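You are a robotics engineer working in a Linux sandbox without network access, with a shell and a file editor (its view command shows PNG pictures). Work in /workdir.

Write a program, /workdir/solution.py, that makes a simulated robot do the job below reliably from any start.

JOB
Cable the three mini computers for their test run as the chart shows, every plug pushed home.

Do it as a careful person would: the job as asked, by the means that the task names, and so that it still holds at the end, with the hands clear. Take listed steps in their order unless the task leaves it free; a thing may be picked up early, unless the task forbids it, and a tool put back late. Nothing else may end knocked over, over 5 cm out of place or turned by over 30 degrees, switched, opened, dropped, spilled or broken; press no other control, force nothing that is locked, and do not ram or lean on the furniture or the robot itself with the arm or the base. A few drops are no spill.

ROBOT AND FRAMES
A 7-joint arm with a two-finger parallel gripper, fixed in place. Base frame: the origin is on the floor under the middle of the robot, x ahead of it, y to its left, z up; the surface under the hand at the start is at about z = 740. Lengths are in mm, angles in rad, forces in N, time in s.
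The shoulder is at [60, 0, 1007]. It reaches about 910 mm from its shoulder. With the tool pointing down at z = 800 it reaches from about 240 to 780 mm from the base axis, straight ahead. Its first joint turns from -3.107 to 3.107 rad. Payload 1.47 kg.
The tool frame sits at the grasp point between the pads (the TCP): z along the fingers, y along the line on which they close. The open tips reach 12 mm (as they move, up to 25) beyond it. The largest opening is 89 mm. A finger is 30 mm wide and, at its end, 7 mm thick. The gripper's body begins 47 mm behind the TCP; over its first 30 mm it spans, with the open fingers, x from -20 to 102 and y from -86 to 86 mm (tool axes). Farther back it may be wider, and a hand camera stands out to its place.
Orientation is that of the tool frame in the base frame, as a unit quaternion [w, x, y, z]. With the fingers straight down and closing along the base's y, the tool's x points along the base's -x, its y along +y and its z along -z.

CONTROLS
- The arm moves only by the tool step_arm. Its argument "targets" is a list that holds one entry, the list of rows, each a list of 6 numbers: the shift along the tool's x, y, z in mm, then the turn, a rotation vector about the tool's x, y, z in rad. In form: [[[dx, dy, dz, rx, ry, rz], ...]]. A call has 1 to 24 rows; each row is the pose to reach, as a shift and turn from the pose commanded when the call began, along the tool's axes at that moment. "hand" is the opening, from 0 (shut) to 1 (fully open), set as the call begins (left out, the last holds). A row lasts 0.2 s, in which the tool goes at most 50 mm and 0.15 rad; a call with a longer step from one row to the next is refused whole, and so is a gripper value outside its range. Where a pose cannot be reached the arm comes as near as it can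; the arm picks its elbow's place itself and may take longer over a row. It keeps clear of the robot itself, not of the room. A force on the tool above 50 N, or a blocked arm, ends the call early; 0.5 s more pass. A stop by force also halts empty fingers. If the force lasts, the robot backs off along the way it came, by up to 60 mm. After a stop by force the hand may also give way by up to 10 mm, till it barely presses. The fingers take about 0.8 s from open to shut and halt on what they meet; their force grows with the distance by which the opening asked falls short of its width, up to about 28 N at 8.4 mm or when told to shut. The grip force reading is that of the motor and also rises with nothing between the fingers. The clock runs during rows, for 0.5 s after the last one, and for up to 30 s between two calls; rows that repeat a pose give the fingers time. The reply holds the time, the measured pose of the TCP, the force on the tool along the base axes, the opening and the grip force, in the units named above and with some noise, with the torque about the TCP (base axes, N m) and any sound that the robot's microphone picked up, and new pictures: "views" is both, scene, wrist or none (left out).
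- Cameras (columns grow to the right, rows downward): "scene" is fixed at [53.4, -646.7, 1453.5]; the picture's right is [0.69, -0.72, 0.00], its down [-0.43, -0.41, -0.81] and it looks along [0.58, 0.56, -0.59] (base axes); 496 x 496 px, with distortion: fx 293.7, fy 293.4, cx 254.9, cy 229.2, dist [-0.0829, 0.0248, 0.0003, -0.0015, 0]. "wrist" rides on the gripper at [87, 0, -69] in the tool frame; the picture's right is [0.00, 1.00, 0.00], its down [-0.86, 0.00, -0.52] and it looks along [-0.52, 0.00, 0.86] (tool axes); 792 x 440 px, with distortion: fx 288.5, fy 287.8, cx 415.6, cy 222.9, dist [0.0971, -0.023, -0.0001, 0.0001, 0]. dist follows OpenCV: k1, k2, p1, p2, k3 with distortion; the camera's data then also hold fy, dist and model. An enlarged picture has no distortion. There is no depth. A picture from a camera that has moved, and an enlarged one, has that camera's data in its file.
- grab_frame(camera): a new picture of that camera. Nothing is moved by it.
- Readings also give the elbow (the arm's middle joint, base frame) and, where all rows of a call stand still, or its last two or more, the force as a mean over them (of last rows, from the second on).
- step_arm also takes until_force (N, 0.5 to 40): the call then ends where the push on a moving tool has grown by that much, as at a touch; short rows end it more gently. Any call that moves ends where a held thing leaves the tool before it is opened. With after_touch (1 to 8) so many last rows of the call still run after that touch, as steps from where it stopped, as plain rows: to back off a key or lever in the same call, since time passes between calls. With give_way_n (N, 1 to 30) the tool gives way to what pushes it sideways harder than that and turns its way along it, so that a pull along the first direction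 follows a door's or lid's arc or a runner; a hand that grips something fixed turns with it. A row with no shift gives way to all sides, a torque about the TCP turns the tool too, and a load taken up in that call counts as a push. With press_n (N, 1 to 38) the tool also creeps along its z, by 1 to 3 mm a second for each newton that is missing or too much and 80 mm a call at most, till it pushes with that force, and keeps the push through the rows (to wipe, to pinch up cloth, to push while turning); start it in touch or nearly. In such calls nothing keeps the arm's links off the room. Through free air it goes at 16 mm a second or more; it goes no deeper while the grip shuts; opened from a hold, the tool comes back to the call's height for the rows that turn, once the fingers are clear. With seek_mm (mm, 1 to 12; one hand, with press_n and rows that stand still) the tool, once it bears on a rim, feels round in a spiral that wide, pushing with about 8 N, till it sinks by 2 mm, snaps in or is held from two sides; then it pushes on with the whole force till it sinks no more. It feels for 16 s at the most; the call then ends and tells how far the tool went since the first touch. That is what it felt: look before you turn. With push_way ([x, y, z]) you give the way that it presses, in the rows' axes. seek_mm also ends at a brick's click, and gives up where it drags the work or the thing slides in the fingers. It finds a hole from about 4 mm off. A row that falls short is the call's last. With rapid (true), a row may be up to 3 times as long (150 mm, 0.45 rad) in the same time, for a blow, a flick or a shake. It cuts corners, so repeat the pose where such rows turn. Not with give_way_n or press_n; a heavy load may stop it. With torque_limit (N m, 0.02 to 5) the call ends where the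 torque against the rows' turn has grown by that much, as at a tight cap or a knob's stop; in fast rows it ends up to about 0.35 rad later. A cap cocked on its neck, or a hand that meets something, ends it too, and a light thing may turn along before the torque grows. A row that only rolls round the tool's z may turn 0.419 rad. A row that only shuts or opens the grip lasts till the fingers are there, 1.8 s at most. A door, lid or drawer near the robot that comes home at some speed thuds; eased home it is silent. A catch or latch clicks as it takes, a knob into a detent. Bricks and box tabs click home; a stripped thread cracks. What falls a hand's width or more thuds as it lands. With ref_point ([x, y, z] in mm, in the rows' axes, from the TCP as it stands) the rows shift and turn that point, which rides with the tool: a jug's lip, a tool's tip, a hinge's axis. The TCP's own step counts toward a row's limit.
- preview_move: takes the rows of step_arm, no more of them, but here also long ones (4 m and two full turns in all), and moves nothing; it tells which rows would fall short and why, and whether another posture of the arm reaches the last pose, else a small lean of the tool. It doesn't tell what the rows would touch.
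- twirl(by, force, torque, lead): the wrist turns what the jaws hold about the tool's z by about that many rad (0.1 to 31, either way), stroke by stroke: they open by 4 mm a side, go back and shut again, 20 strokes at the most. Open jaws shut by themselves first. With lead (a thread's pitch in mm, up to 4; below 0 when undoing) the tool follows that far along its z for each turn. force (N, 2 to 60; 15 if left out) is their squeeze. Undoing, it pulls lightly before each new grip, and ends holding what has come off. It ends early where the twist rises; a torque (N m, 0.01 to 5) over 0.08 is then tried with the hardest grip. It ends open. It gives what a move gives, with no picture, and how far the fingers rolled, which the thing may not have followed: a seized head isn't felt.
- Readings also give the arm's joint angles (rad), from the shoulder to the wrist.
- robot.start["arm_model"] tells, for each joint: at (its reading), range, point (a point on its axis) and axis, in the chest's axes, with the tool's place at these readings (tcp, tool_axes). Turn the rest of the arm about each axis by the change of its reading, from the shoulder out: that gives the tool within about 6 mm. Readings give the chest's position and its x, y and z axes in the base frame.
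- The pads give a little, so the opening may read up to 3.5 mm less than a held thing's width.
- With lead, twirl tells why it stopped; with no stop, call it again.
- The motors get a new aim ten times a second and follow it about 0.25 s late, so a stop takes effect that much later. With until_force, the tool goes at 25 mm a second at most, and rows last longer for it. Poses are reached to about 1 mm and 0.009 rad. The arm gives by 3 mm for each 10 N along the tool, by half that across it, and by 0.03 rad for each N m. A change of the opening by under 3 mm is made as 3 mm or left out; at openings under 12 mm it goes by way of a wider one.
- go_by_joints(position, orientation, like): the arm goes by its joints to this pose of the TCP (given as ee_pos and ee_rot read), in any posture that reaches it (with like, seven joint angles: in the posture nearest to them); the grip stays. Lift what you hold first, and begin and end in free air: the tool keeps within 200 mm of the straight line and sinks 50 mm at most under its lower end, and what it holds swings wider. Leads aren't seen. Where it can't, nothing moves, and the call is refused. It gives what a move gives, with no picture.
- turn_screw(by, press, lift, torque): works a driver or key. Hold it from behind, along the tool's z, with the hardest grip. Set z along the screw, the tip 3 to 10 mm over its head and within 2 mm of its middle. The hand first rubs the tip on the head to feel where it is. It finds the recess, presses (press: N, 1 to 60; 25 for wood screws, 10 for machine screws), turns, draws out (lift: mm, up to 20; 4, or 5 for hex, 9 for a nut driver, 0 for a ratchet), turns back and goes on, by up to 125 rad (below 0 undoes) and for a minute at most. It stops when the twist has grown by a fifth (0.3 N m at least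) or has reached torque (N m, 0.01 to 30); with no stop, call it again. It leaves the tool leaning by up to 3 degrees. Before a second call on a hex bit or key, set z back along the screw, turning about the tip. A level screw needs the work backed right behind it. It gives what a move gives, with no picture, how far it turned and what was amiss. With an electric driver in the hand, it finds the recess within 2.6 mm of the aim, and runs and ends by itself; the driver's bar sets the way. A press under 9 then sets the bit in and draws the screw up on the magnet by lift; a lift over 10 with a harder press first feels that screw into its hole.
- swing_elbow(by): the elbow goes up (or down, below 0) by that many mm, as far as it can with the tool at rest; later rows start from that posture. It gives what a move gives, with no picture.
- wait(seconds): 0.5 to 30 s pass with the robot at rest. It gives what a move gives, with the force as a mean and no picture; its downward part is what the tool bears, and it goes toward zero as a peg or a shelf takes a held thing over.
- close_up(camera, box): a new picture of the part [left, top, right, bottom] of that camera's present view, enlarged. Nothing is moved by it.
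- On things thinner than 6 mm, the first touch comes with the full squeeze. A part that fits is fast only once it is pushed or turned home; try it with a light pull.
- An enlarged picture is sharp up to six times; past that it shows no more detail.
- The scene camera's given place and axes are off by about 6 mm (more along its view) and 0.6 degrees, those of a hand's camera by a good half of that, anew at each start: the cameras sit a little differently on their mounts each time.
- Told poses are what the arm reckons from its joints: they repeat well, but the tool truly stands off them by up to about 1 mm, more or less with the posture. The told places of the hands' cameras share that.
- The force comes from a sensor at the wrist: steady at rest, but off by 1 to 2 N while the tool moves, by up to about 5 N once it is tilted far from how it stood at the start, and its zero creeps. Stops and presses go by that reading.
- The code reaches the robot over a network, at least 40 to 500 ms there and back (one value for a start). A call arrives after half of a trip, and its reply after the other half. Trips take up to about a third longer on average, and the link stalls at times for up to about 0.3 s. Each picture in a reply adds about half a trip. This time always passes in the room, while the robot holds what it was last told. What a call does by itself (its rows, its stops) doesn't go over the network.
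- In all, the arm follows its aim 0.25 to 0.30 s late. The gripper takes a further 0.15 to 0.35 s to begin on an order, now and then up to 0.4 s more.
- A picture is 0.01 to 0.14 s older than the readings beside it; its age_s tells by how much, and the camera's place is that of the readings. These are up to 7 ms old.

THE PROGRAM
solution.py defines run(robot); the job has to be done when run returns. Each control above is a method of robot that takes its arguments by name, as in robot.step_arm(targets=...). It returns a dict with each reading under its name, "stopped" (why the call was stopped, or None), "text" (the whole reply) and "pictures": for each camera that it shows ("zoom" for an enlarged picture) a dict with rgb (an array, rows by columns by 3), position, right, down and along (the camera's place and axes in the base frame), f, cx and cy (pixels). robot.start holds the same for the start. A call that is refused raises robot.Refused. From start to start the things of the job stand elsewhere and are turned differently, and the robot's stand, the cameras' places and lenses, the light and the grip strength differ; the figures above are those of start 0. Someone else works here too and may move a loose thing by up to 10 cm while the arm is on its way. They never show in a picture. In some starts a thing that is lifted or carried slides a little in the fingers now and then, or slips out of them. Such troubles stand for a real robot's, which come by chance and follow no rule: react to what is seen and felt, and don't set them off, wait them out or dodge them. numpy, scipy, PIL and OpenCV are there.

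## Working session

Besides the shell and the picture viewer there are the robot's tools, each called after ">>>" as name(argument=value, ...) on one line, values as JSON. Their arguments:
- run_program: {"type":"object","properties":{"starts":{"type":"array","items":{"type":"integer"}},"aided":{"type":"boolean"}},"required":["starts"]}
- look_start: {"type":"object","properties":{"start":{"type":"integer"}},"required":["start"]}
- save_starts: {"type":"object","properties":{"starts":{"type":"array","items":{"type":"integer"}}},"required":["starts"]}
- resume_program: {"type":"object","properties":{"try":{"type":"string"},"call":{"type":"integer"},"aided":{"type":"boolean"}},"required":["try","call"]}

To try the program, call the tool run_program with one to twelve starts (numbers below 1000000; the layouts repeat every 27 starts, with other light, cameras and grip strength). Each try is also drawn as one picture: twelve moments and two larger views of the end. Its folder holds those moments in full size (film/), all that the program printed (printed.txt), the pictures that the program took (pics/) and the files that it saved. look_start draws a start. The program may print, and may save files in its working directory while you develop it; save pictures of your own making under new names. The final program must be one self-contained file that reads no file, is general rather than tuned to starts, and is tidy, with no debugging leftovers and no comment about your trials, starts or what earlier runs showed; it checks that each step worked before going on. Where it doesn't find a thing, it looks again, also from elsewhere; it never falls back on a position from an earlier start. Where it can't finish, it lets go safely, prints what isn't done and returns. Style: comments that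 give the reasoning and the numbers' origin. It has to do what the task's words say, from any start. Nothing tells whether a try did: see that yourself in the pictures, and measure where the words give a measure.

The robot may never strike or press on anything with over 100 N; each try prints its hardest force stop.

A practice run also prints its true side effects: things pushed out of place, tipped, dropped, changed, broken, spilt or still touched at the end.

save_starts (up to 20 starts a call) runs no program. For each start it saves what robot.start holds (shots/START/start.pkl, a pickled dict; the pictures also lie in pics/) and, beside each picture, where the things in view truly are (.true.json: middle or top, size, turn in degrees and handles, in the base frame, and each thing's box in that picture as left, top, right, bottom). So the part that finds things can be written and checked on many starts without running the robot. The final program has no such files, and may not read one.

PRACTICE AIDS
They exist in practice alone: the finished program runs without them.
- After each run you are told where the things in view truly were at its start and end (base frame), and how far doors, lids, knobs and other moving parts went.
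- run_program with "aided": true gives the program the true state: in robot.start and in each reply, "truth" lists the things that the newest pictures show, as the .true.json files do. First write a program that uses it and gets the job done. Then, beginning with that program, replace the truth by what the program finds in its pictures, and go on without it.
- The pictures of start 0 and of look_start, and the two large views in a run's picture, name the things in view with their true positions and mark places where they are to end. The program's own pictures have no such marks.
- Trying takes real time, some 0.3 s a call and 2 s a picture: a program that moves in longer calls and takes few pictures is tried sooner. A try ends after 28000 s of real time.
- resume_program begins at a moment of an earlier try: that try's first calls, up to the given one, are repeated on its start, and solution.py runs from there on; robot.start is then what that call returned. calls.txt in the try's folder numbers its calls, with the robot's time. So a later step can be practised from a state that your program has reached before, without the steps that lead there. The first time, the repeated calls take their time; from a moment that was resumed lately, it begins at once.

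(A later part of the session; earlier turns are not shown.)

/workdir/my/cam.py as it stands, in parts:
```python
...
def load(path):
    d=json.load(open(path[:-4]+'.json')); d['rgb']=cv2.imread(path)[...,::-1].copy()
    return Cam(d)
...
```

>>> run_program(starts=[108,122,124,125,126,128,130,131,132,133,134,136])

```text
start 108: the program ran to its end; ended at 1368 s after 499 calls; force stops 0; side effects: none; picture: runs/040_start108/film.png
truly, at the start (base frame, mm): yellow video lead middle [443.0, 257.0, 743.0]; yellow video plug middle [572.0, 260.0, 746.0], turned -98.0 degrees; yellow video plug middle [567.0, 218.0, 746.0], turned -98.0 degrees; red network lead middle [457.0, 114.0, 743.0]; red network plug middle [570.0, 158.0, 746.0], turned -79.0 degrees; red network plug middle [578.0, 117.0, 746.0], turned -79.0 degrees; green network lead middle [483.0, 14.0, 743.0]; green network plug middle [604.0, 23.0, 746.0], turned -96.0 degrees; green network plug middle [600.0, -19.0, 746.0], turned -96.0 degrees; blue network lead middle [409.0, -110.0, 743.0]; blue network plug middle [526.0, -78.0, 746.0], turned -85.0 degrees; blue network plug middle [529.0, -120.0, 746.0], turned -85.0 degrees; black power lead middle [493.0, -159.0, 743.0]; black power plug middle [614.0, -152.0, 746.0], turned -103.0 degrees; black power plug middle [604.0, -193.0, 746.0], turned -103.0 degrees; black power lead middle [497.0, -261.0, 743.0]
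truly, at the end (base frame, mm): yellow video lead middle [591.0, 91.0, 778.0]; yellow video plug middle [665.0, 275.0, 788.0], turned -89.0 degrees; yellow video plug middle [665.0, -91.0, 788.0], turned -91.0 degrees; red network lead middle [555.0, 129.0, 764.0]; red network plug middle [667.0, 198.0, 788.0], turned -90.0 degrees; red network plug middle [667.0, 71.0, 788.0], turned -90.0 degrees; green network lead middle [564.0, 54.0, 765.0]; green network plug middle [667.0, 162.0, 788.0], turned -90.0 degrees; green network plug middle [667.0, -56.0, 788.0], turned -91.0 degrees; blue network lead middle [585.0, -28.0, 777.0]; blue network plug middle [667.0, 126.0, 788.0], turned -89.0 degrees; blue network plug middle [667.0, -182.0, 788.0], turned -91.0 degrees; black power lead middle [592.0, -153.0, 776.0]; black power plug middle [665.0, -1.0, 788.0], turned -89.0 degrees; black power plug middle [665.0, -315.0, 788.0], turned -88.0 degrees; black power lead middle [559.0, -295.0, 765.0]

start 122: the program ran to its end; ended at 1530 s after 587 calls; force stops 0; side effects: none; picture: runs/040_start122/film.png
truly, at the start (base frame, mm): yellow video lead middle [512.0, 402.0, 743.0]; yellow video plug middle [634.0, 361.0, 746.0], turned -118.0 degrees; yellow video plug middle [615.0, 324.0, 746.0], turned -118.0 degrees; red network lead middle [513.0, 296.0, 743.0]; red network plug middle [630.0, 266.0, 746.0], turned -115.0 degrees; red network plug middle [612.0, 228.0, 746.0], turned -115.0 degrees; green network lead middle [447.0, 131.0, 743.0]; green network plug middle [568.0, 130.0, 746.0], turned -100.0 degrees; green network plug middle [560.0, 89.0, 746.0], turned -100.0 degrees; blue network lead middle [520.0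, -108.0, 744.0]; blue network plug middle [622.0, -44.0, 746.0], turned -69.0 degrees; blue network plug middle [638.0, -83.0, 746.0], turned -70.0 degrees; black power lead middle [443.0, -140.0, 743.0]; black power plug middle [561.0, -127.0, 746.0], turned -92.0 degrees; black power plug middle [559.0, -169.0, 746.0], turned -92.0 degrees; black power lead middle [499.0, -268.0, 745.0]
truly, at the end (base frame, mm): yellow video lead middle [590.0, 139.0, 781.0]; yellow video plug middle [665.0, 325.0, 788.0], turned -89.0 degrees; yellow video plug middle [665.0, -41.0, 787.0], turned -91.0 degrees; red network lead middle [554.0, 179.0, 765.0]; red network plug middle [667.0, 248.0, 788.0], turned -90.0 degrees; red network plug middle [667.0, 121.0, 788.0], turned -90.0 degrees; green network lead middle [564.0, 104.0, 764.0]; green network plug middle [667.0, 212.0, 788.0], turned -89.0 degrees; green network plug middle [667.0, -6.0, 788.0], turned -91.0 degrees; blue network lead middle [586.0, 22.0, 773.0]; blue network plug middle [667.0, 176.0, 788.0], turned -89.0 degrees; blue network plug middle [667.0, -132.0, 788.0], turned -91.0 degrees; black power lead middle [563.0, -189.0, 771.0]; black power plug middle [665.0, -78.0, 788.0], turned -90.0 degrees; black power plug middle [665.0, -300.0, 788.0], turned -90.0 degrees; black power lead middle [554.0, -277.0, 765.0]

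start 124: the program ran to its end; ended at 1589 s after 584 calls; force stops 0; side effects: none; picture: runs/040_start124/film.png
truly, at the start (base frame, mm): yellow video lead middle [478.0, 273.0, 743.0]; yellow video plug middle [582.0, 336.0, 746.0], turned -55.0 degrees; yellow video plug middle [606.0, 302.0, 746.0], turned -55.0 degrees; red network lead middle [381.0, 207.0, 743.0]; red network plug middle [500.0, 227.0, 746.0], turned -90.0 degrees; red network plug middle [500.0, 185.0, 746.0], turned -90.0 degrees; green network lead middle [490.0, 156.0, 743.0]; green network plug middle [613.0, 149.0, 746.0], turned -121.0 degrees; green network plug middle [592.0, 113.0, 746.0], turned -121.0 degrees; blue network lead middle [482.0, 56.0, 743.0]; blue network plug middle [600.0, 30.0, 746.0], turned -112.0 degrees; blue network plug middle [584.0, -9.0, 746.0], turned -112.0 degrees; black power lead middle [427.0, -134.0, 743.0]; black power plug middle [539.0, -92.0, 746.0], turned -80.0 degrees; black power plug middle [546.0, -134.0, 746.0], turned -80.0 degrees; black power lead middle [520.0, -239.0, 743.0]
truly, at the end (base frame, mm): yellow video lead middle [591.0, 191.0, 776.0]; yellow video plug middle [665.0, 375.0, 788.0], turned -89.0 degrees; yellow video plug middle [665.0, 9.0, 788.0], turned -91.0 degrees; red network lead middle [553.0, 235.0, 767.0]; red network plug middle [667.0, 298.0, 788.0], turned -90.0 degrees; red network plug middle [667.0, 171.0, 788.0], turned -90.0 degrees; green network lead middle [566.0, 146.0, 764.0]; green network plug middle [667.0, 262.0, 788.0], turned -89.0 degrees; green network plug middle [667.0, 44.0, 788.0], turned -91.0 degrees; blue network lead middle [586.0, 72.0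, 773.0]; blue network plug middle [667.0, 226.0, 788.0], turned -89.0 degrees; blue network plug middle [667.0, -82.0, 788.0], turned -91.0 degrees; black power lead middle [590.0, -62.0, 778.0]; black power plug middle [665.0, 99.0, 788.0], turned -89.0 degrees; black power plug middle [665.0, -214.0, 788.0], turned -90.0 degrees; black power lead middle [567.0, -128.0, 767.0]

start 125: the program ran to its end; ended at 1645 s after 606 calls; force stops 0; side effects: none; picture: runs/040_start125/film.png
truly, at the start (base frame, mm): yellow video lead middle [427.0, 338.0, 743.0]; yellow video plug middle [555.0, 346.0, 746.0], turned -96.0 degrees; yellow video plug middle [551.0, 305.0, 746.0], turned -96.0 degrees; red network lead middle [416.0, 221.0, 743.0]; red network plug middle [533.0, 193.0, 746.0], turned -114.0 degrees; red network plug middle [516.0, 154.0, 746.0], turned -114.0 degrees; green network lead middle [518.0, 52.0, 743.0]; green network plug middle [634.0, 84.0, 746.0], turned -85.0 degrees; green network plug middle [638.0, 43.0, 746.0], turned -85.0 degrees; blue network lead middle [514.0, -28.0, 743.0]; blue network plug middle [629.0, 7.0, 746.0], turned -83.0 degrees; blue network plug middle [634.0, -35.0, 746.0], turned -83.0 degrees; black power lead middle [521.0, -158.0, 743.0]; black power plug middle [631.0, -111.0, 746.0], turned -77.0 degrees; black power plug middle [641.0, -152.0, 746.0], turned -77.0 degrees; black power lead middle [477.0, -299.0, 744.0]
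truly, at the end (base frame, mm): yellow video lead middle [590.0, 141.0, 779.0]; yellow video plug middle [665.0, 325.0, 788.0], turned -89.0 degrees; yellow video plug middle [665.0, -42.0, 788.0], turned -91.0 degrees; red network lead middle [555.0, 180.0, 763.0]; red network plug middle [667.0, 248.0, 788.0], turned -89.0 degrees; red network plug middle [667.0, 121.0, 788.0], turned -91.0 degrees; green network lead middle [564.0, 103.0, 766.0]; green network plug middle [667.0, 212.0, 788.0], turned -89.0 degrees; green network plug middle [667.0, -6.0, 788.0], turned -91.0 degrees; blue network lead middle [585.0, 22.0, 775.0]; blue network plug middle [667.0, 176.0, 788.0], turned -89.0 degrees; blue network plug middle [667.0, -132.0, 788.0], turned -90.0 degrees; black power lead middle [564.0, -187.0, 765.0]; black power plug middle [665.0, -78.0, 788.0], turned -89.0 degrees; black power plug middle [665.0, -299.0, 788.0], turned -91.0 degrees; black power lead middle [585.0, -108.0, 776.0]

start 126: the program ran to its end; ended at 1432 s after 500 calls; force stops 0; side effects: none; picture: runs/040_start126/film.png
truly, at the start (base frame, mm): yellow video lead middle [409.0, 187.0, 743.0]; yellow video plug middle [538.0, 190.0, 746.0], turned -98.0 degrees; yellow video plug middle [532.0, 148.0, 746.0], turned -98.0 degrees; red network lead middle [388.0, 23.0, 744.0]; red network plug middle [497.0, 74.0, 746.0], turned -75.0 degrees; red network plug middle [509.0, 34.0, 747.0], turned -77.0 degrees; green network lead middle [504.0, -12.0, 743.0]; green network plug middle [625.0, -8.0, 746.0], turned -98.0 degrees; green network plug middle [619.0, -50.0, 746.0], turned -98.0 degrees; blue network lead middle [463.0, -181.0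, 743.0]; blue network plug middle [555.0, -103.0, 746.0], turned -60.0 degrees; blue network plug middle [577.0, -140.0, 746.0], turned -60.0 degrees; black power lead middle [507.0, -292.0, 743.0]; black power plug middle [620.0, -251.0, 746.0], turned -80.0 degrees; black power plug middle [627.0, -293.0, 746.0], turned -80.0 degrees; black power lead middle [422.0, -350.0, 743.0]
truly, at the end (base frame, mm): yellow video lead middle [590.0, 42.0, 778.0]; yellow video plug middle [665.0, 225.0, 788.0], turned -89.0 degrees; yellow video plug middle [665.0, -141.0, 788.0], turned -91.0 degrees; red network lead middle [554.0, 84.0, 765.0]; red network plug middle [667.0, 148.0, 788.0], turned -89.0 degrees; red network plug middle [667.0, 21.0, 788.0], turned -90.0 degrees; green network lead middle [564.0, 3.0, 765.0]; green network plug middle [667.0, 112.0, 788.0], turned -89.0 degrees; green network plug middle [667.0, -105.0, 788.0], turned -90.0 degrees; blue network lead middle [586.0, -78.0, 774.0]; blue network plug middle [667.0, 76.0, 788.0], turned -89.0 degrees; blue network plug middle [667.0, -232.0, 788.0], turned -91.0 degrees; black power lead middle [585.0, -207.0, 778.0]; black power plug middle [665.0, -51.0, 788.0], turned -89.0 degrees; black power lead middle [565.0, -288.0, 767.0]; black power plug middle [665.0, -178.0, 788.0], turned -90.0 degrees

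start 128: the program ran to its end; ended at 2391 s after 834 calls; force stops 0; side effects: none; picture: runs/040_start128/film.png
truly, at the start (base frame, mm): yellow video lead middle [394.0, 267.0, 743.0]; yellow video plug middle [523.0, 263.0, 746.0], turned -101.0 degrees; yellow video plug middle [515.0, 222.0, 746.0], turned -101.0 degrees; red network lead middle [367.0, 186.0, 743.0]; red network plug middle [475.0, 132.0, 746.0], turned -126.0 degrees; red network plug middle [450.0, 99.0, 746.0], turned -126.0 degrees; green network lead middle [322.0, 2.0, 743.0]; green network plug middle [438.0, 38.0, 746.0], turned -83.0 degrees; green network plug middle [443.0, -4.0, 746.0], turned -83.0 degrees; blue network lead middle [436.0, -56.0, 743.0]; blue network plug middle [512.0, 39.0, 746.0], turned -57.0 degrees; blue network plug middle [535.0, 4.0, 746.0], turned -57.0 degrees; black power lead middle [409.0, -191.0, 743.0]; black power plug middle [519.0, -144.0, 746.0], turned -77.0 degrees; black power plug middle [528.0, -185.0, 746.0], turned -77.0 degrees; black power lead middle [406.0, -261.0, 743.0]
truly, at the end (base frame, mm): yellow video lead middle [490.0, 91.0, 781.0]; yellow video plug middle [565.0, 275.0, 788.0], turned -89.0 degrees; yellow video plug middle [565.0, -91.0, 788.0], turned -91.0 degrees; red network lead middle [454.0, 134.0, 764.0]; red network plug middle [567.0, 198.0, 788.0], turned -89.0 degrees; red network plug middle [567.0, 71.0, 788.0], turned -90.0 degrees; green network lead middle [463.0, 53.0, 767.0]; green network plug middle [567.0, 162.0, 788.0], turned -89.0 degrees; green network plug middle [567.0, -55.0, 788.0], turned -90.0 degrees; blue network lead middle [487.0, -33.0,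 775.0]; blue network plug middle [567.0, 126.0, 788.0], turned -89.0 degrees; blue network plug middle [567.0, -183.0, 788.0], turned -91.0 degrees; black power lead middle [488.0, -157.0, 770.0]; black power plug middle [565.0, -1.0, 788.0], turned -89.0 degrees; black power plug middle [565.0, -313.0, 788.0], turned -91.0 degrees; black power lead middle [455.0, -326.0, 764.0]

start 130: the program ran to its end; ended at 1540 s after 509 calls; force stops 0; side effects: none; picture: runs/040_start130/film.png
truly, at the start (base frame, mm): yellow video lead middle [415.0, 322.0, 743.0]; yellow video plug middle [544.0, 316.0, 746.0], turned -102.0 degrees; yellow video plug middle [535.0, 276.0, 746.0], turned -101.0 degrees; red network lead middle [437.0, 192.0, 743.0]; red network plug middle [542.0, 253.0, 746.0], turned -75.0 degrees; red network plug middle [563.0, 183.0, 747.0], turned -80.0 degrees; green network lead middle [506.0, 152.0, 744.0]; green network plug middle [622.0, 116.0, 746.0], turned -121.0 degrees; green network plug middle [602.0, 78.0, 746.0], turned -115.0 degrees; blue network lead middle [424.0, 26.0, 743.0]; blue network plug middle [542.0, -2.0, 746.0], turned -113.0 degrees; blue network plug middle [525.0, -40.0, 746.0], turned -113.0 degrees; black power lead middle [479.0, -195.0, 743.0]; black power plug middle [576.0, -125.0, 746.0], turned -65.0 degrees; black power plug middle [594.0, -163.0, 746.0], turned -65.0 degrees; black power lead middle [520.0, -313.0, 743.0]
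truly, at the end (base frame, mm): yellow video lead middle [590.0, 141.0, 780.0]; yellow video plug middle [665.0, 325.0, 788.0], turned -89.0 degrees; yellow video plug middle [665.0, -42.0, 788.0], turned -90.0 degrees; red network lead middle [557.0, 168.0, 764.0]; red network plug middle [667.0, 248.0, 788.0], turned -89.0 degrees; red network plug middle [667.0, 121.0, 788.0], turned -90.0 degrees; green network lead middle [564.0, 103.0, 766.0]; green network plug middle [667.0, 212.0, 788.0], turned -89.0 degrees; green network plug middle [667.0, -6.0, 788.0], turned -91.0 degrees; blue network lead middle [586.0, 22.0, 774.0]; blue network plug middle [667.0, 176.0, 788.0], turned -89.0 degrees; blue network plug middle [667.0, -133.0, 788.0], turned -91.0 degrees; black power lead middle [585.0, -107.0, 780.0]; black power plug middle [665.0, 49.0, 788.0], turned -89.0 degrees; black power lead middle [560.0, -243.0, 768.0]; black power plug middle [665.0, -335.0, 788.0], turned -93.0 degrees

start 131: the program ran to its end; ended at 3390 s after 1091 calls; force stops 0; side effects: none; picture: runs/040_start131/film.png
truly, at the start (base frame, mm): yellow video lead middle [451.0, 334.0, 744.0]; yellow video plug middle [562.0, 407.0, 746.0], turned -64.0 degrees; yellow video plug middle [572.0, 366.0, 746.0], turned -63.0 degrees; red network lead middle [432.0, 263.0, 745.0]; red network plug middle [547.0, 276.0, 746.0], turned -96.0 degrees; red network plug middle [555.0, 237.0, 746.0], turned -93.0 degrees; green network lead middle [488.0, 143.0, 743.0]; green network plug middle [603.0, 168.0, 746.0], turned -80.0 degrees; green network plug middle [611.0, 127.0, 746.0], turned -80.0 degrees; blue network lead middle [432.0, 32.0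, 743.0]; blue network plug middle [529.0, 104.0, 746.0], turned -64.0 degrees; blue network plug middle [548.0, 66.0, 746.0], turned -63.0 degrees; black power lead middle [417.0, -55.0, 743.0]; black power plug middle [525.0, -3.0, 746.0], turned -75.0 degrees; black power plug middle [536.0, -44.0, 746.0], turned -75.0 degrees; black power lead middle [401.0, -150.0, 743.0]
truly, at the end (base frame, mm): yellow video lead middle [636.0, 332.0, 767.0]; yellow video plug middle [664.0, 425.0, 789.0], turned 90.0 degrees; yellow video plug middle [649.0, 443.0, 752.0], turned 166.0 degrees; red network lead middle [566.0, 283.0, 766.0]; red network plug middle [667.0, 348.0, 788.0], turned -90.0 degrees; red network plug middle [666.0, 222.0, 789.0], turned -92.0 degrees; green network lead middle [564.0, 209.0, 766.0]; green network plug middle [667.0, 312.0, 788.0], turned -89.0 degrees; green network plug middle [667.0, 94.0, 788.0], turned -91.0 degrees; blue network lead middle [587.0, 125.0, 774.0]; blue network plug middle [666.0, 277.0, 789.0], turned -91.0 degrees; blue network plug middle [667.0, -32.0, 788.0], turned -91.0 degrees; black power lead middle [586.0, -7.0, 774.0]; black power plug middle [665.0, 149.0, 788.0], turned -89.0 degrees; black power plug middle [665.0, -163.0, 788.0], turned -91.0 degrees; black power lead middle [565.0, -88.0, 767.0]
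Not done: MONITOR VIDEO to GREEN VIDEO

start 132: the program ran to its end; ended at 1253 s after 499 calls; force stops 0; side effects: none; picture: runs/040_start132/film.png
truly, at the start (base frame, mm): yellow video lead middle [436.0, 346.0, 743.0]; yellow video plug middle [556.0, 298.0, 746.0], turned -121.0 degrees; yellow video plug middle [534.0, 262.0, 746.0], turned -121.0 degrees; red network lead middle [388.0, 227.0, 743.0]; red network plug middle [503.0, 190.0, 746.0], turned -118.0 degrees; red network plug middle [483.0, 153.0, 746.0], turned -118.0 degrees; green network lead middle [499.0, 148.0, 747.0]; green network plug middle [616.0, 173.0, 746.0], turned -87.0 degrees; green network plug middle [618.0, 131.0, 746.0], turned -87.0 degrees; blue network lead middle [441.0, 64.0, 743.0]; blue network plug middle [551.0, 15.0, 746.0], turned -124.0 degrees; blue network plug middle [528.0, -20.0, 746.0], turned -124.0 degrees; black power lead middle [449.0, -205.0, 743.0]; black power plug middle [551.0, -142.0, 746.0], turned -68.0 degrees; black power plug middle [567.0, -181.0, 746.0], turned -68.0 degrees; black power lead middle [458.0, -287.0, 743.0]
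truly, at the end (base frame, mm): yellow video lead middle [591.0, 141.0, 778.0]; yellow video plug middle [665.0, 325.0, 788.0], turned -89.0 degrees; yellow video plug middle [665.0, -41.0, 788.0], turned -91.0 degrees; red network lead middle [553.0, 185.0, 769.0]; red network plug middle [667.0, 248.0, 788.0], turned -90.0 degrees; red network plug middle [667.0, 121.0, 788.0], turned -90.0 degrees; green network lead middle [562.0, 102.0, 764.0]; green network plug middle [667.0, 212.0, 788.0], turned -89.0 degrees; green network plug middle [667.0, -6.0, 788.0], turned -91.0 degrees; blue network lead middle [588.0, 22.0, 770.0]; blue network plug middle [667.0, 176.0, 788.0], turned -90.0 degrees; blue network plug middle [667.0, -132.0, 788.0], turned -90.0 degrees; black power lead middle [586.0, -107.0, 778.0]; black power plug middle [665.0, 49.0, 788.0], turned -89.0 degrees; black power lead middle [565.0, -188.0, 766.0]; black power plug middle [665.0, -78.0, 788.0], turned -89.0 degrees

start 133: the program ran to its end; ended at 1698 s after 685 calls; force stops 0; side effects: none; picture: runs/040_start133/film.png
truly, at the start (base frame, mm): yellow video lead middle [344.0, 309.0, 743.0]; yellow video plug middle [441.0, 394.0, 746.0], turned -58.0 degrees; yellow video plug middle [464.0, 358.0, 746.0], turned -58.0 degrees; red network lead middle [348.0, 128.0, 744.0]; red network plug middle [409.0, 229.0, 746.0], turned -46.0 degrees; red network plug middle [456.0, 194.0, 746.0], turned -54.0 degrees; green network lead middle [309.0, 86.0, 746.0]; green network plug middle [415.0, 143.0, 747.0], turned -71.0 degrees; green network plug middle [428.0, 104.0, 746.0], turned -76.0 degrees; blue network lead middle [369.0, -31.0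, 743.0]; blue network plug middle [489.0, -5.0, 746.0], turned -87.0 degrees; blue network plug middle [486.0, -47.0, 746.0], turned -87.0 degrees; black power lead middle [291.0, -89.0, 744.0]; black power plug middle [410.0, -65.0, 747.0], turned -87.0 degrees; black power plug middle [406.0, -111.0, 747.0], turned -89.0 degrees; black power lead middle [409.0, -103.0, 743.0]
truly, at the end (base frame, mm): yellow video lead middle [487.0, 188.0, 779.0]; yellow video plug middle [564.0, 374.0, 788.0], turned -86.0 degrees; yellow video plug middle [565.0, 9.0, 788.0], turned -91.0 degrees; red network lead middle [454.0, 230.0, 765.0]; red network plug middle [567.0, 298.0, 788.0], turned -89.0 degrees; red network plug middle [567.0, 171.0, 788.0], turned -90.0 degrees; green network lead middle [464.0, 154.0, 765.0]; green network plug middle [567.0, 262.0, 788.0], turned -89.0 degrees; green network plug middle [566.0, 45.0, 788.0], turned -91.0 degrees; blue network lead middle [485.0, 73.0, 773.0]; blue network plug middle [567.0, 226.0, 788.0], turned -89.0 degrees; blue network plug middle [567.0, -82.0, 788.0], turned -92.0 degrees; black power lead middle [464.0, -139.0, 767.0]; black power plug middle [565.0, -28.0, 788.0], turned -89.0 degrees; black power plug middle [565.0, -250.0, 788.0], turned -90.0 degrees; black power lead middle [489.0, -57.0, 776.0]

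start 134: the program ran to its end; ended at 1046 s after 428 calls; force stops 0; side effects: none; picture: runs/040_start134/film.png
truly, at the start (base frame, mm): yellow video lead middle [429.0, 302.0, 743.0]; yellow video plug middle [557.0, 286.0, 746.0], turned -107.0 degrees; yellow video plug middle [545.0, 245.0, 746.0], turned -107.0 degrees; red network lead middle [403.0, 178.0, 743.0]; red network plug middle [514.0, 130.0, 746.0], turned -123.0 degrees; red network plug middle [491.0, 95.0, 746.0], turned -123.0 degrees; green network lead middle [355.0, 41.0, 743.0]; green network plug middle [475.0, 21.0, 746.0], turned -110.0 degrees; green network plug middle [461.0, -19.0, 746.0], turned -110.0 degrees; blue network lead middle [471.0, -45.0, 743.0]; blue network plug middle [582.0, 6.0, 746.0], turned -98.0 degrees; blue network plug middle [576.0, -35.0, 746.0], turned -98.0 degrees; black power lead middle [391.0, -186.0, 743.0]; black power plug middle [509.0, -169.0, 746.0], turned -92.0 degrees; black power plug middle [507.0, -211.0, 746.0], turned -92.0 degrees; black power lead middle [466.0, -273.0, 743.0]
truly, at the end (base frame, mm): yellow video lead middle [540.0, 91.0, 778.0]; yellow video plug middle [615.0, 275.0, 788.0], turned -89.0 degrees; yellow video plug middle [615.0, -91.0, 788.0], turned -90.0 degrees; red network lead middle [504.0, 133.0, 763.0]; red network plug middle [617.0, 198.0, 788.0], turned -89.0 degrees; red network plug middle [617.0, 71.0, 788.0], turned -91.0 degrees; green network lead middle [514.0, 54.0, 765.0]; green network plug middle [617.0, 162.0, 788.0], turned -90.0 degrees; green network plug middle [617.0, -55.0, 788.0], turned -91.0 degrees; blue network lead middle [543.0, -31.0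, 770.0]; blue network plug middle [617.0, 126.0, 788.0], turned -89.0 degrees; blue network plug middle [617.0, -182.0, 788.0], turned -91.0 degrees; black power lead middle [535.0, -157.0, 777.0]; black power plug middle [615.0, -1.0, 787.0], turned -89.0 degrees; black power plug middle [615.0, -313.0, 788.0], turned -91.0 degrees; black power lead middle [504.0, -318.0, 765.0]

start 136: the program ran to its end; ended at 1582 s after 604 calls; force stops 0; side effects: none; picture: runs/040_start136/film.png
truly, at the start (base frame, mm): yellow video lead middle [420.0, 409.0, 743.0]; yellow video plug middle [541.0, 456.0, 746.0], turned -78.0 degrees; yellow video plug middle [549.0, 414.0, 746.0], turned -78.0 degrees; red network lead middle [460.0, 283.0, 743.0]; red network plug middle [581.0, 276.0, 746.0], turned -103.0 degrees; red network plug middle [571.0, 235.0, 746.0], turned -103.0 degrees; green network lead middle [348.0, 158.0, 744.0]; green network plug middle [465.0, 185.0, 746.0], turned -89.0 degrees; green network plug middle [469.0, 146.0, 747.0], turned -86.0 degrees; blue network lead middle [408.0, 127.0, 744.0]; blue network plug middle [523.0, 87.0, 746.0], turned -119.0 degrees; blue network plug middle [500.0, 51.0, 746.0], turned -117.0 degrees; black power lead middle [424.0, -2.0, 743.0]; black power plug middle [544.0, -5.0, 746.0], turned -102.0 degrees; black power plug middle [535.0, -47.0, 746.0], turned -102.0 degrees; black power lead middle [429.0, -134.0, 743.0]
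truly, at the end (base frame, mm): yellow video lead middle [536.0, 244.0, 777.0]; yellow video plug middle [614.0, 424.0, 788.0], turned -88.0 degrees; yellow video plug middle [612.0, 60.0, 788.0], turned -96.0 degrees; red network lead middle [504.0, 285.0, 764.0]; red network plug middle [617.0, 348.0, 788.0], turned -89.0 degrees; red network plug middle [617.0, 221.0, 788.0], turned -90.0 degrees; green network lead middle [583.0, 155.0, 787.0]; green network plug middle [617.0, 311.0, 788.0], turned -88.0 degrees; green network plug middle [616.0, 93.0, 787.0], turned -88.0 degrees; blue network lead middle [535.0, 123.0, 773.0]; blue network plug middle [617.0, 276.0, 788.0], turned -88.0 degrees; blue network plug middle [617.0, -32.0, 788.0], turned -92.0 degrees; black power lead middle [515.0, -87.0, 764.0]; black power plug middle [615.0, 22.0, 788.0], turned -89.0 degrees; black power plug middle [615.0, -199.0, 788.0], turned -91.0 degrees; black power lead middle [538.0, -7.0, 776.0]
```

```bash
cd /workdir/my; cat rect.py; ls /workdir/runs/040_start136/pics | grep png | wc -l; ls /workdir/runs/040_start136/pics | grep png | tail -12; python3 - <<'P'
import glob,cv2,numpy as np
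fs=sorted(glob.glob('/workdir/runs/040_start136/pics/*wrist.png'),key=lambda f:int(f.split('/')[-1].split('_')[0]))[-8:]
ims=[cv2.imread(f) for f in fs]
for f,im in zip(fs,ims): cv2.putText(im,f.split('/')[-1],(5,20),0,0.7,(0,0,255),2)
cv2.imwrite('w.png',np.vstack([np.hstack(ims[k:k+2]) for k in range(0,8,2)]))
P
```

```text
# rect.py RUN y0 y1 n n ...: pictures of a run seen from above
import glob,json,cv2,numpy as np,sys
d=glob.glob('/workdir/runs/'+sys.argv[1]+'*')[0]+'/pics/'
def rect(n):
    j=json.load(open(d+'%03d_wrist.json'%n)); im=cv2.imread(d+'%03d_wrist.png'%n)
    x,y=np.meshgrid(np.arange(640,330,-1.),np.arange(float(sys.argv[2]),float(sys.argv[3]),-1.),indexing='ij'); p=np.stack([x,y,0*x+748],-1)-j['position']
    c=p@np.array([j['right'],j['down'],j['along']]).T; u=c[...,:2]/c[...,2:]; r=(u**2).sum(-1,keepdims=True); u=u*(1+j['dist'][0]*r+j['dist'][1]*r*r)
    o=cv2.remap(im,(u*j['f']+(j['cx'],j['cy'])).astype(np.float32),None,cv2.INTER_LINEAR); cv2.putText(o,str(n),(5,20),0,0.7,(0,0,255),2); return o
out=[rect(int(n)) for n in sys.argv[4:]]
while len(out)%3: out.append(out[0]*0)
cv2.imwrite('w.png',np.vstack([np.hstack(out[k:k+3]) for k in range(0,len(out),3)]))
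212
604_wrist.png
605_wrist.png
606_wrist.png
607_wrist.png
657_wrist.png
658_wrist.png
659_wrist.png
660_wrist.png
664_wrist.png
665_wrist.png
666_wrist.png
667_wrist.png
```

View /workdir/my/w.png

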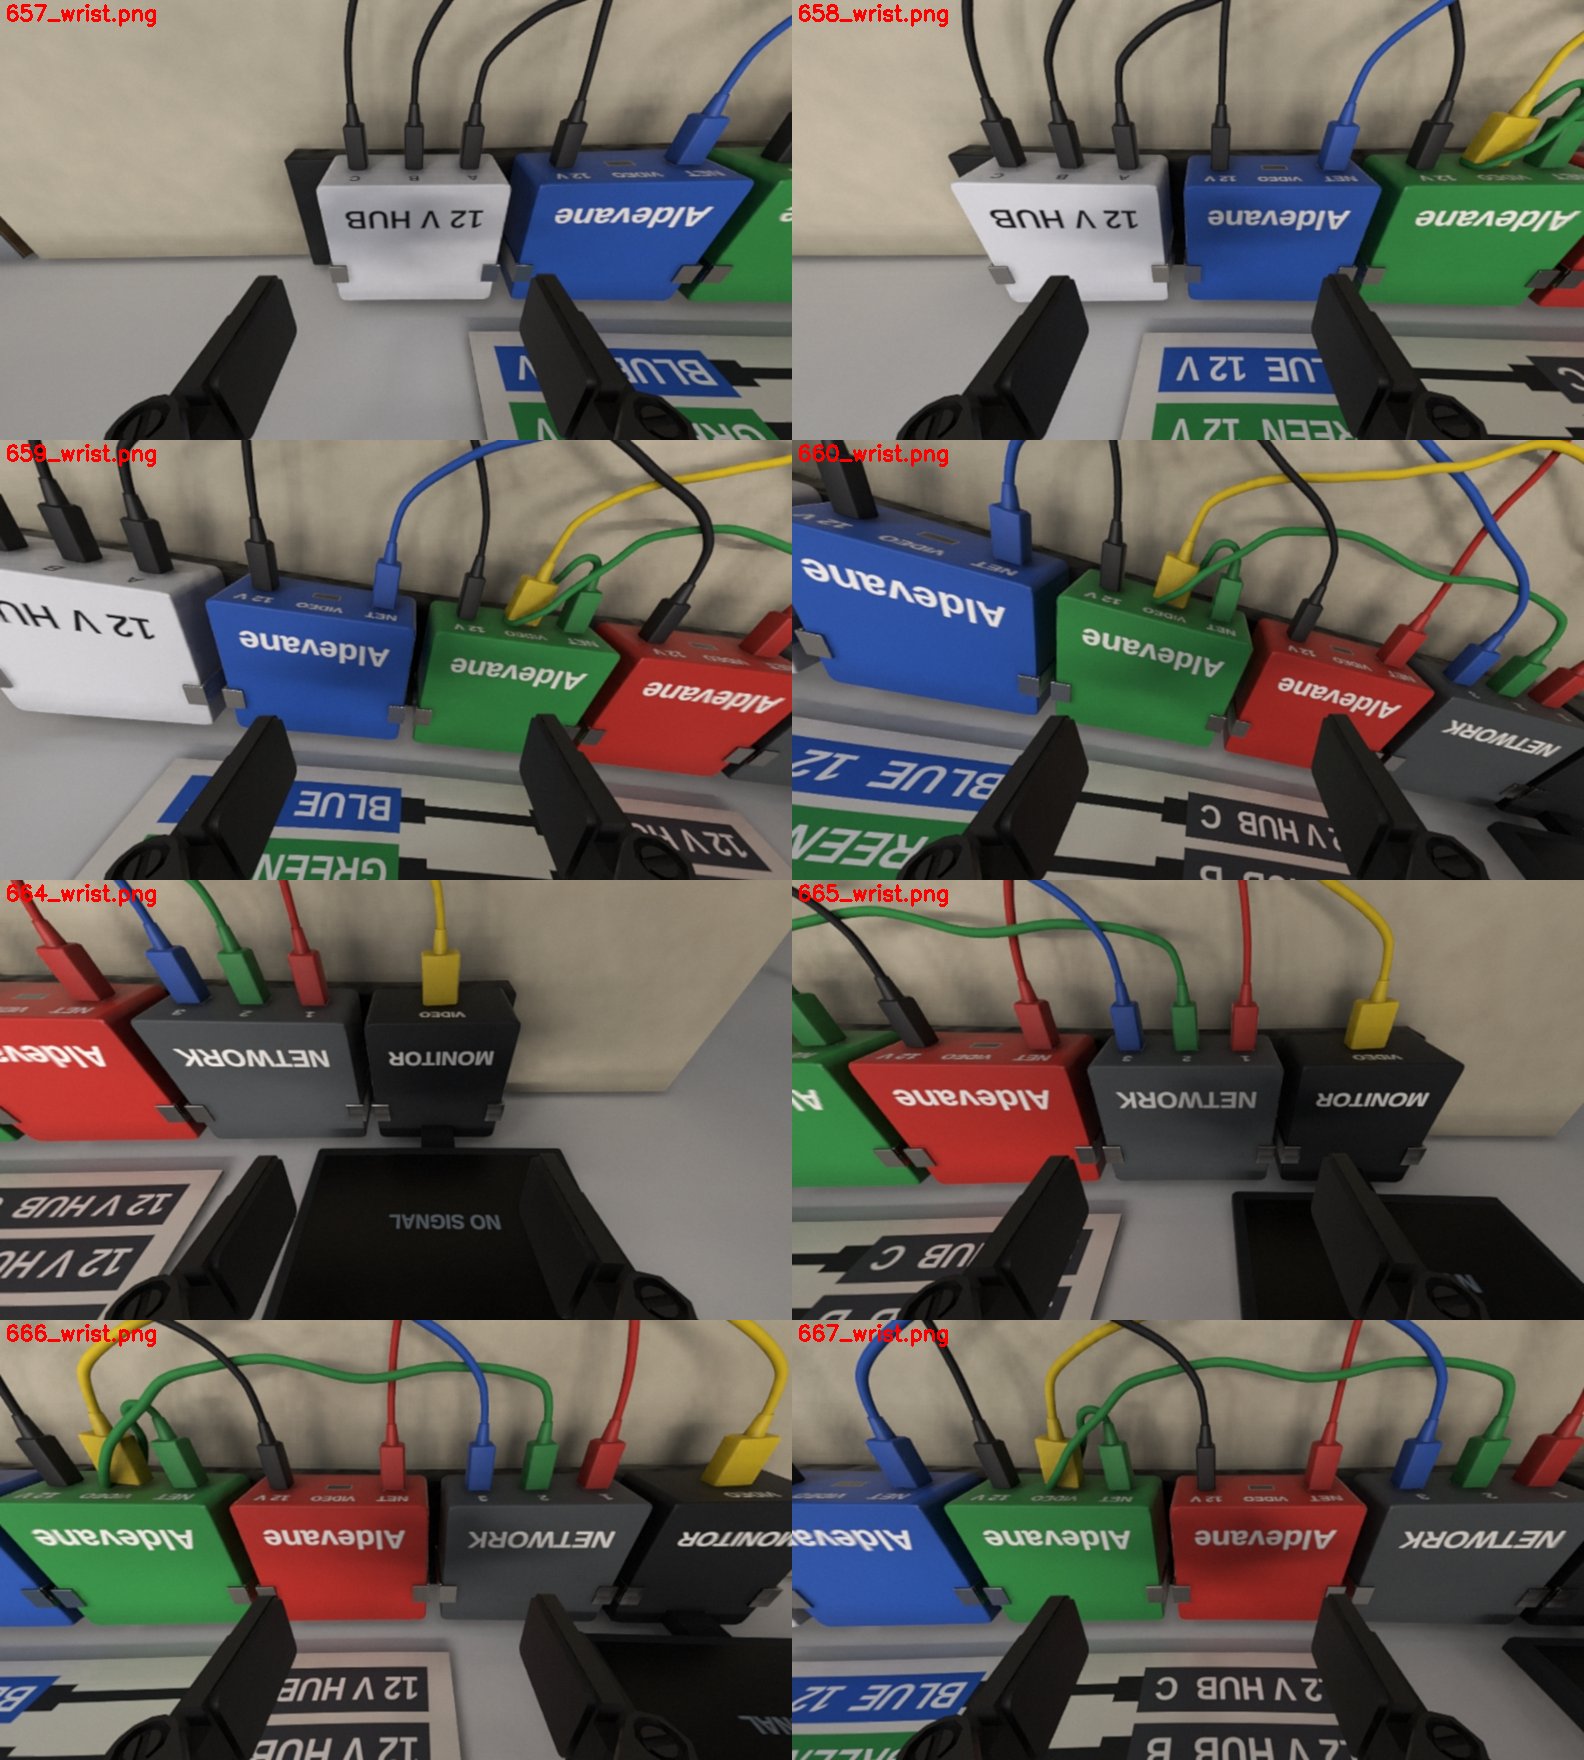

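View /workdir/runs/040_start136/film.png

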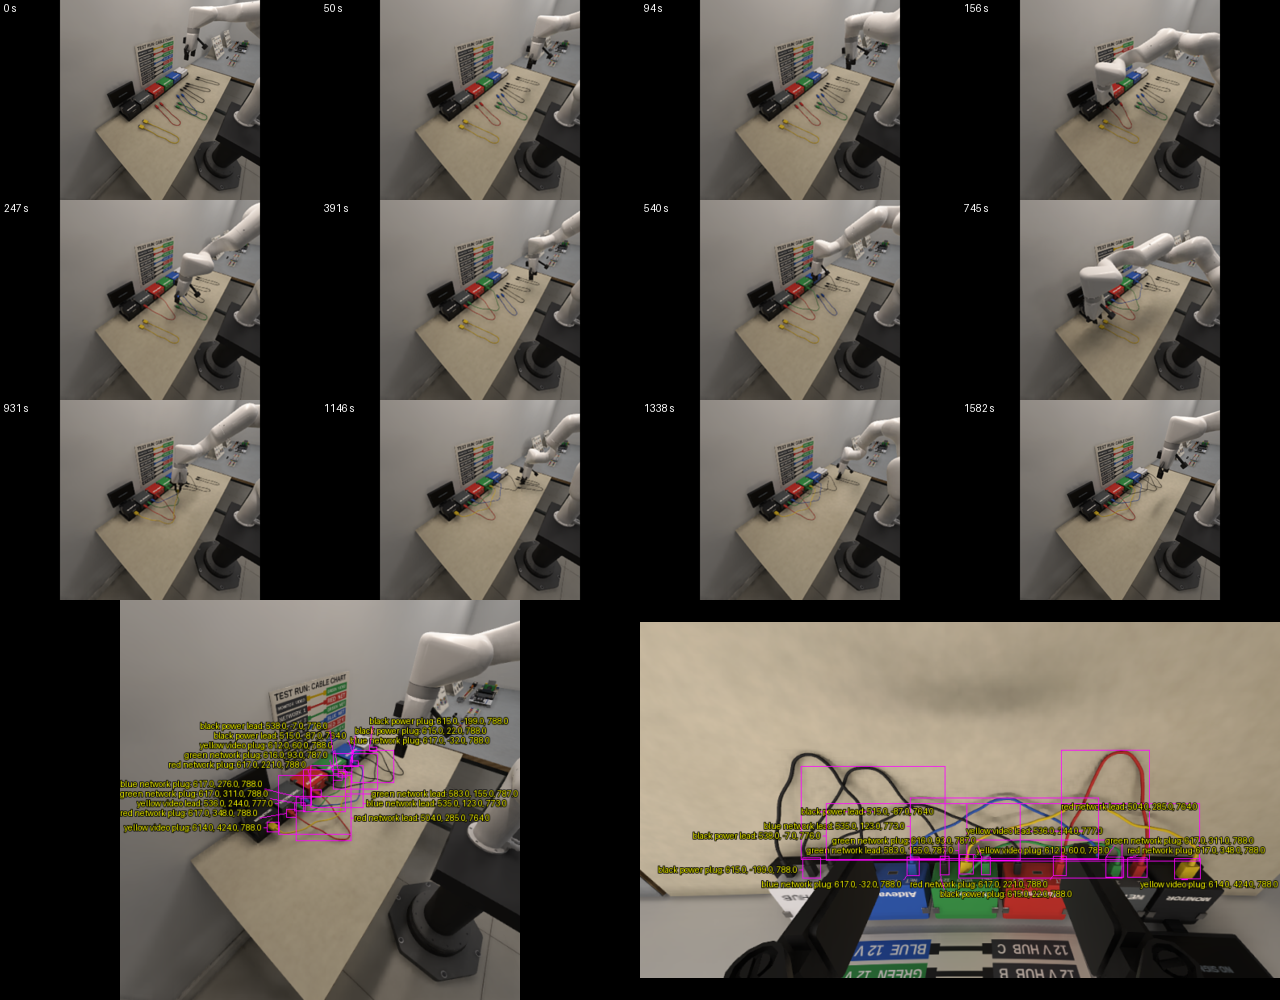

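```bash
cd /workdir/my; cat > lsp.py <<'P'
# lsp.py RUN: picture numbers with the camera's place
import glob,json,sys
d=glob.glob('/workdir/runs/'+sys.argv[1]+'*')[0]+'/pics/'
fs=sorted(glob.glob(d+'*wrist.json'),key=lambda f:int(f.split('/')[-1].split('_')[0]))
last=-9;out=[]
for f in fs:
    n=int(f.split('/')[-1].split('_')[0]); p=json.load(open(f))['position']
    if n>last+3: out.append([])
    out[-1].append((n,p)); last=n
for g in out: print('%d-%d(%d) last %s'%(g[0][0],g[-1][0],len(g),[round(v) for v in g[-1][1]]),end='; ')
P
cat > mp.py <<'P'
# mp.py RUN scale cols n n ...: montage of wrist pictures
import glob,cv2,numpy as np,sys
d=glob.glob('/workdir/runs/'+sys.argv[1]+'*')[0]+'/pics/'
s=float(sys.argv[2]);c=int(sys.argv[3]);out=[]
for n in sys.argv[4:]:
    im=cv2.resize(cv2.imread(d+'%03d_wrist.png'%int(n)),None,fx=s,fy=s,interpolation=cv2.INTER_AREA); cv2.putText(im,n,(5,20),0,0.7,(0,0,255),2); out.append(im)
while len(out)%c: out.append(out[0]*0)
cv2.imwrite('w.png',np.vstack([np.hstack(out[k:k+c]) for k in range(0,len(out),c)]))
P
python3 lsp.py 040_start136; echo; echo; python3 lsp.py 040_start131;  echo; echo; python3 lsp.py 040_start128
```

```text
0-20(13) last [285, 71, 967]; 25-40(11) last [286, -69, 966]; 45-53(7) last [460, 316, 907]; 83-91(7) last [478, 283, 907]; 113-120(7) last [357, 182, 907]; 141-148(7) last [448, 230, 907]; 171-194(19) last [434, -28, 907]; 218-227(7) last [486, -89, 907]; 249-254(6) last [295, -20, 967]; 258-271(13) last [429, 137, 907]; 292-299(7) last [466, 150, 907]; 318-324(7) last [455, 449, 907]; 345-352(7) last [419, 363, 878]; 391-397(7) last [473, 168, 935]; 451-456(6) last [296, 121, 967]; 460-472(13) last [298, -228, 908]; 482-494(13) last [359, -261, 908]; 512-518(7) last [387, -213, 908]; 539-544(6) last [295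, -44, 968]; 548-562(13) last [414, -317, 907]; 579-591(13) last [409, -213, 908]; 601-607(7) last [416, -243, 907]; 657-660(4) last [550, 57, 967]; 664-667(4) last [550, 146, 966]; 

0-20(13) last [338, -58, 968]; 25-50(18) last [439, 288, 908]; 73-81(7) last [522, 274, 909]; 107-113(6) last [345, 72, 968]; 117-123(6) last [344, -68, 968]; 127-134(7) last [497, 150, 909]; 157-164(7) last [531, 196, 908]; 186-193(7) last [432, 57, 908]; 213-220(7) last [522, 162, 909]; 241-246(6) last [456, 479, 968]; 250-250(1) last [595, 446, 940]; 266-280(12) last [344, -68, 968]; 284-289(6) last [462, 478, 968]; 293-293(1) last [530, 527, 941]; 325-331(7) last [474, 315, 908]; 342-348(7) last [518, 328, 908]; 357-370(13) last [506, 340, 908]; 378-402(19) last [467, 382, 887]; 413-441(25) last [433, -71, 908]; 465-473(7) last [546, 18, 940]; 493-499(7) last [418, -165, 909]; 527-533(7) last [488, -165, 909]; 552-558(7) last [384, -267, 909]; 577-583(7) last [458, -239, 909]; 592-598(7) last [424, -206, 908]; 620-657(37) last [496, 252, 887]; 668-703(31) last [482, 221, 887]; 713-719(7) last [608, 479, 1008]; 730-749(18) last [345, -68, 968]; 753-782(30) last [345, 122, 968]; 786-1168(336) last [455, 477, 968]; 

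0-20(13) last [235, -74, 968]; 25-40(11) last [235, -214, 967]; 45-53(7) last [388, 196, 907]; 77-85(7) last [390, 184, 908]; 106-112(6) last [244, -77, 968]; 116-130(13) last [414, -283, 908]; 149-155(7) last [441, -310, 908]; 177-183(6) last [244, -216, 968]; 187-192(6) last [244, -76, 968]; 196-203(7) last [424, -208, 908]; 221-228(7) last [440, -212, 908]; 247-254(7) last [314, -162, 908]; 266-272(7) last [332, -12, 908]; 293-301(7) last [386, -27, 907]; 326-349(19) last [326, -137, 908]; 370-377(7) last [377, -137, 908]; 401-407(7) last [443, 283, 908]; 428-434(7) last [370, 262, 894]; 459-465(7) last [306, -451, 908]; 484-490(7) last [364, -335, 908]; 502-509(7) last [426, -281, 908]; 520-526(7) last [397, -302, 879]; 538-550(13) last [342, -279, 908]; 561-597(31) last [278, -387, 908]; 606-720(99) last [64, -325, 886]; 728-857(111) last [138, -338, 907]; 867-874(7) last [370, -483, 908]; 895-905(8) last [499, -2, 968]; 
```

```bash
cd /workdir/my; python3 mp.py 040_start136 0.66 3 113 120 141 146 148 171 173 175 391 396 397 453; cp w.png w1.png; python3 mp.py 040_start131 0.66 3 241 250 284 289 293 325 330 331 342 348 364 370 396 402 413
```

```text
(no output)
```

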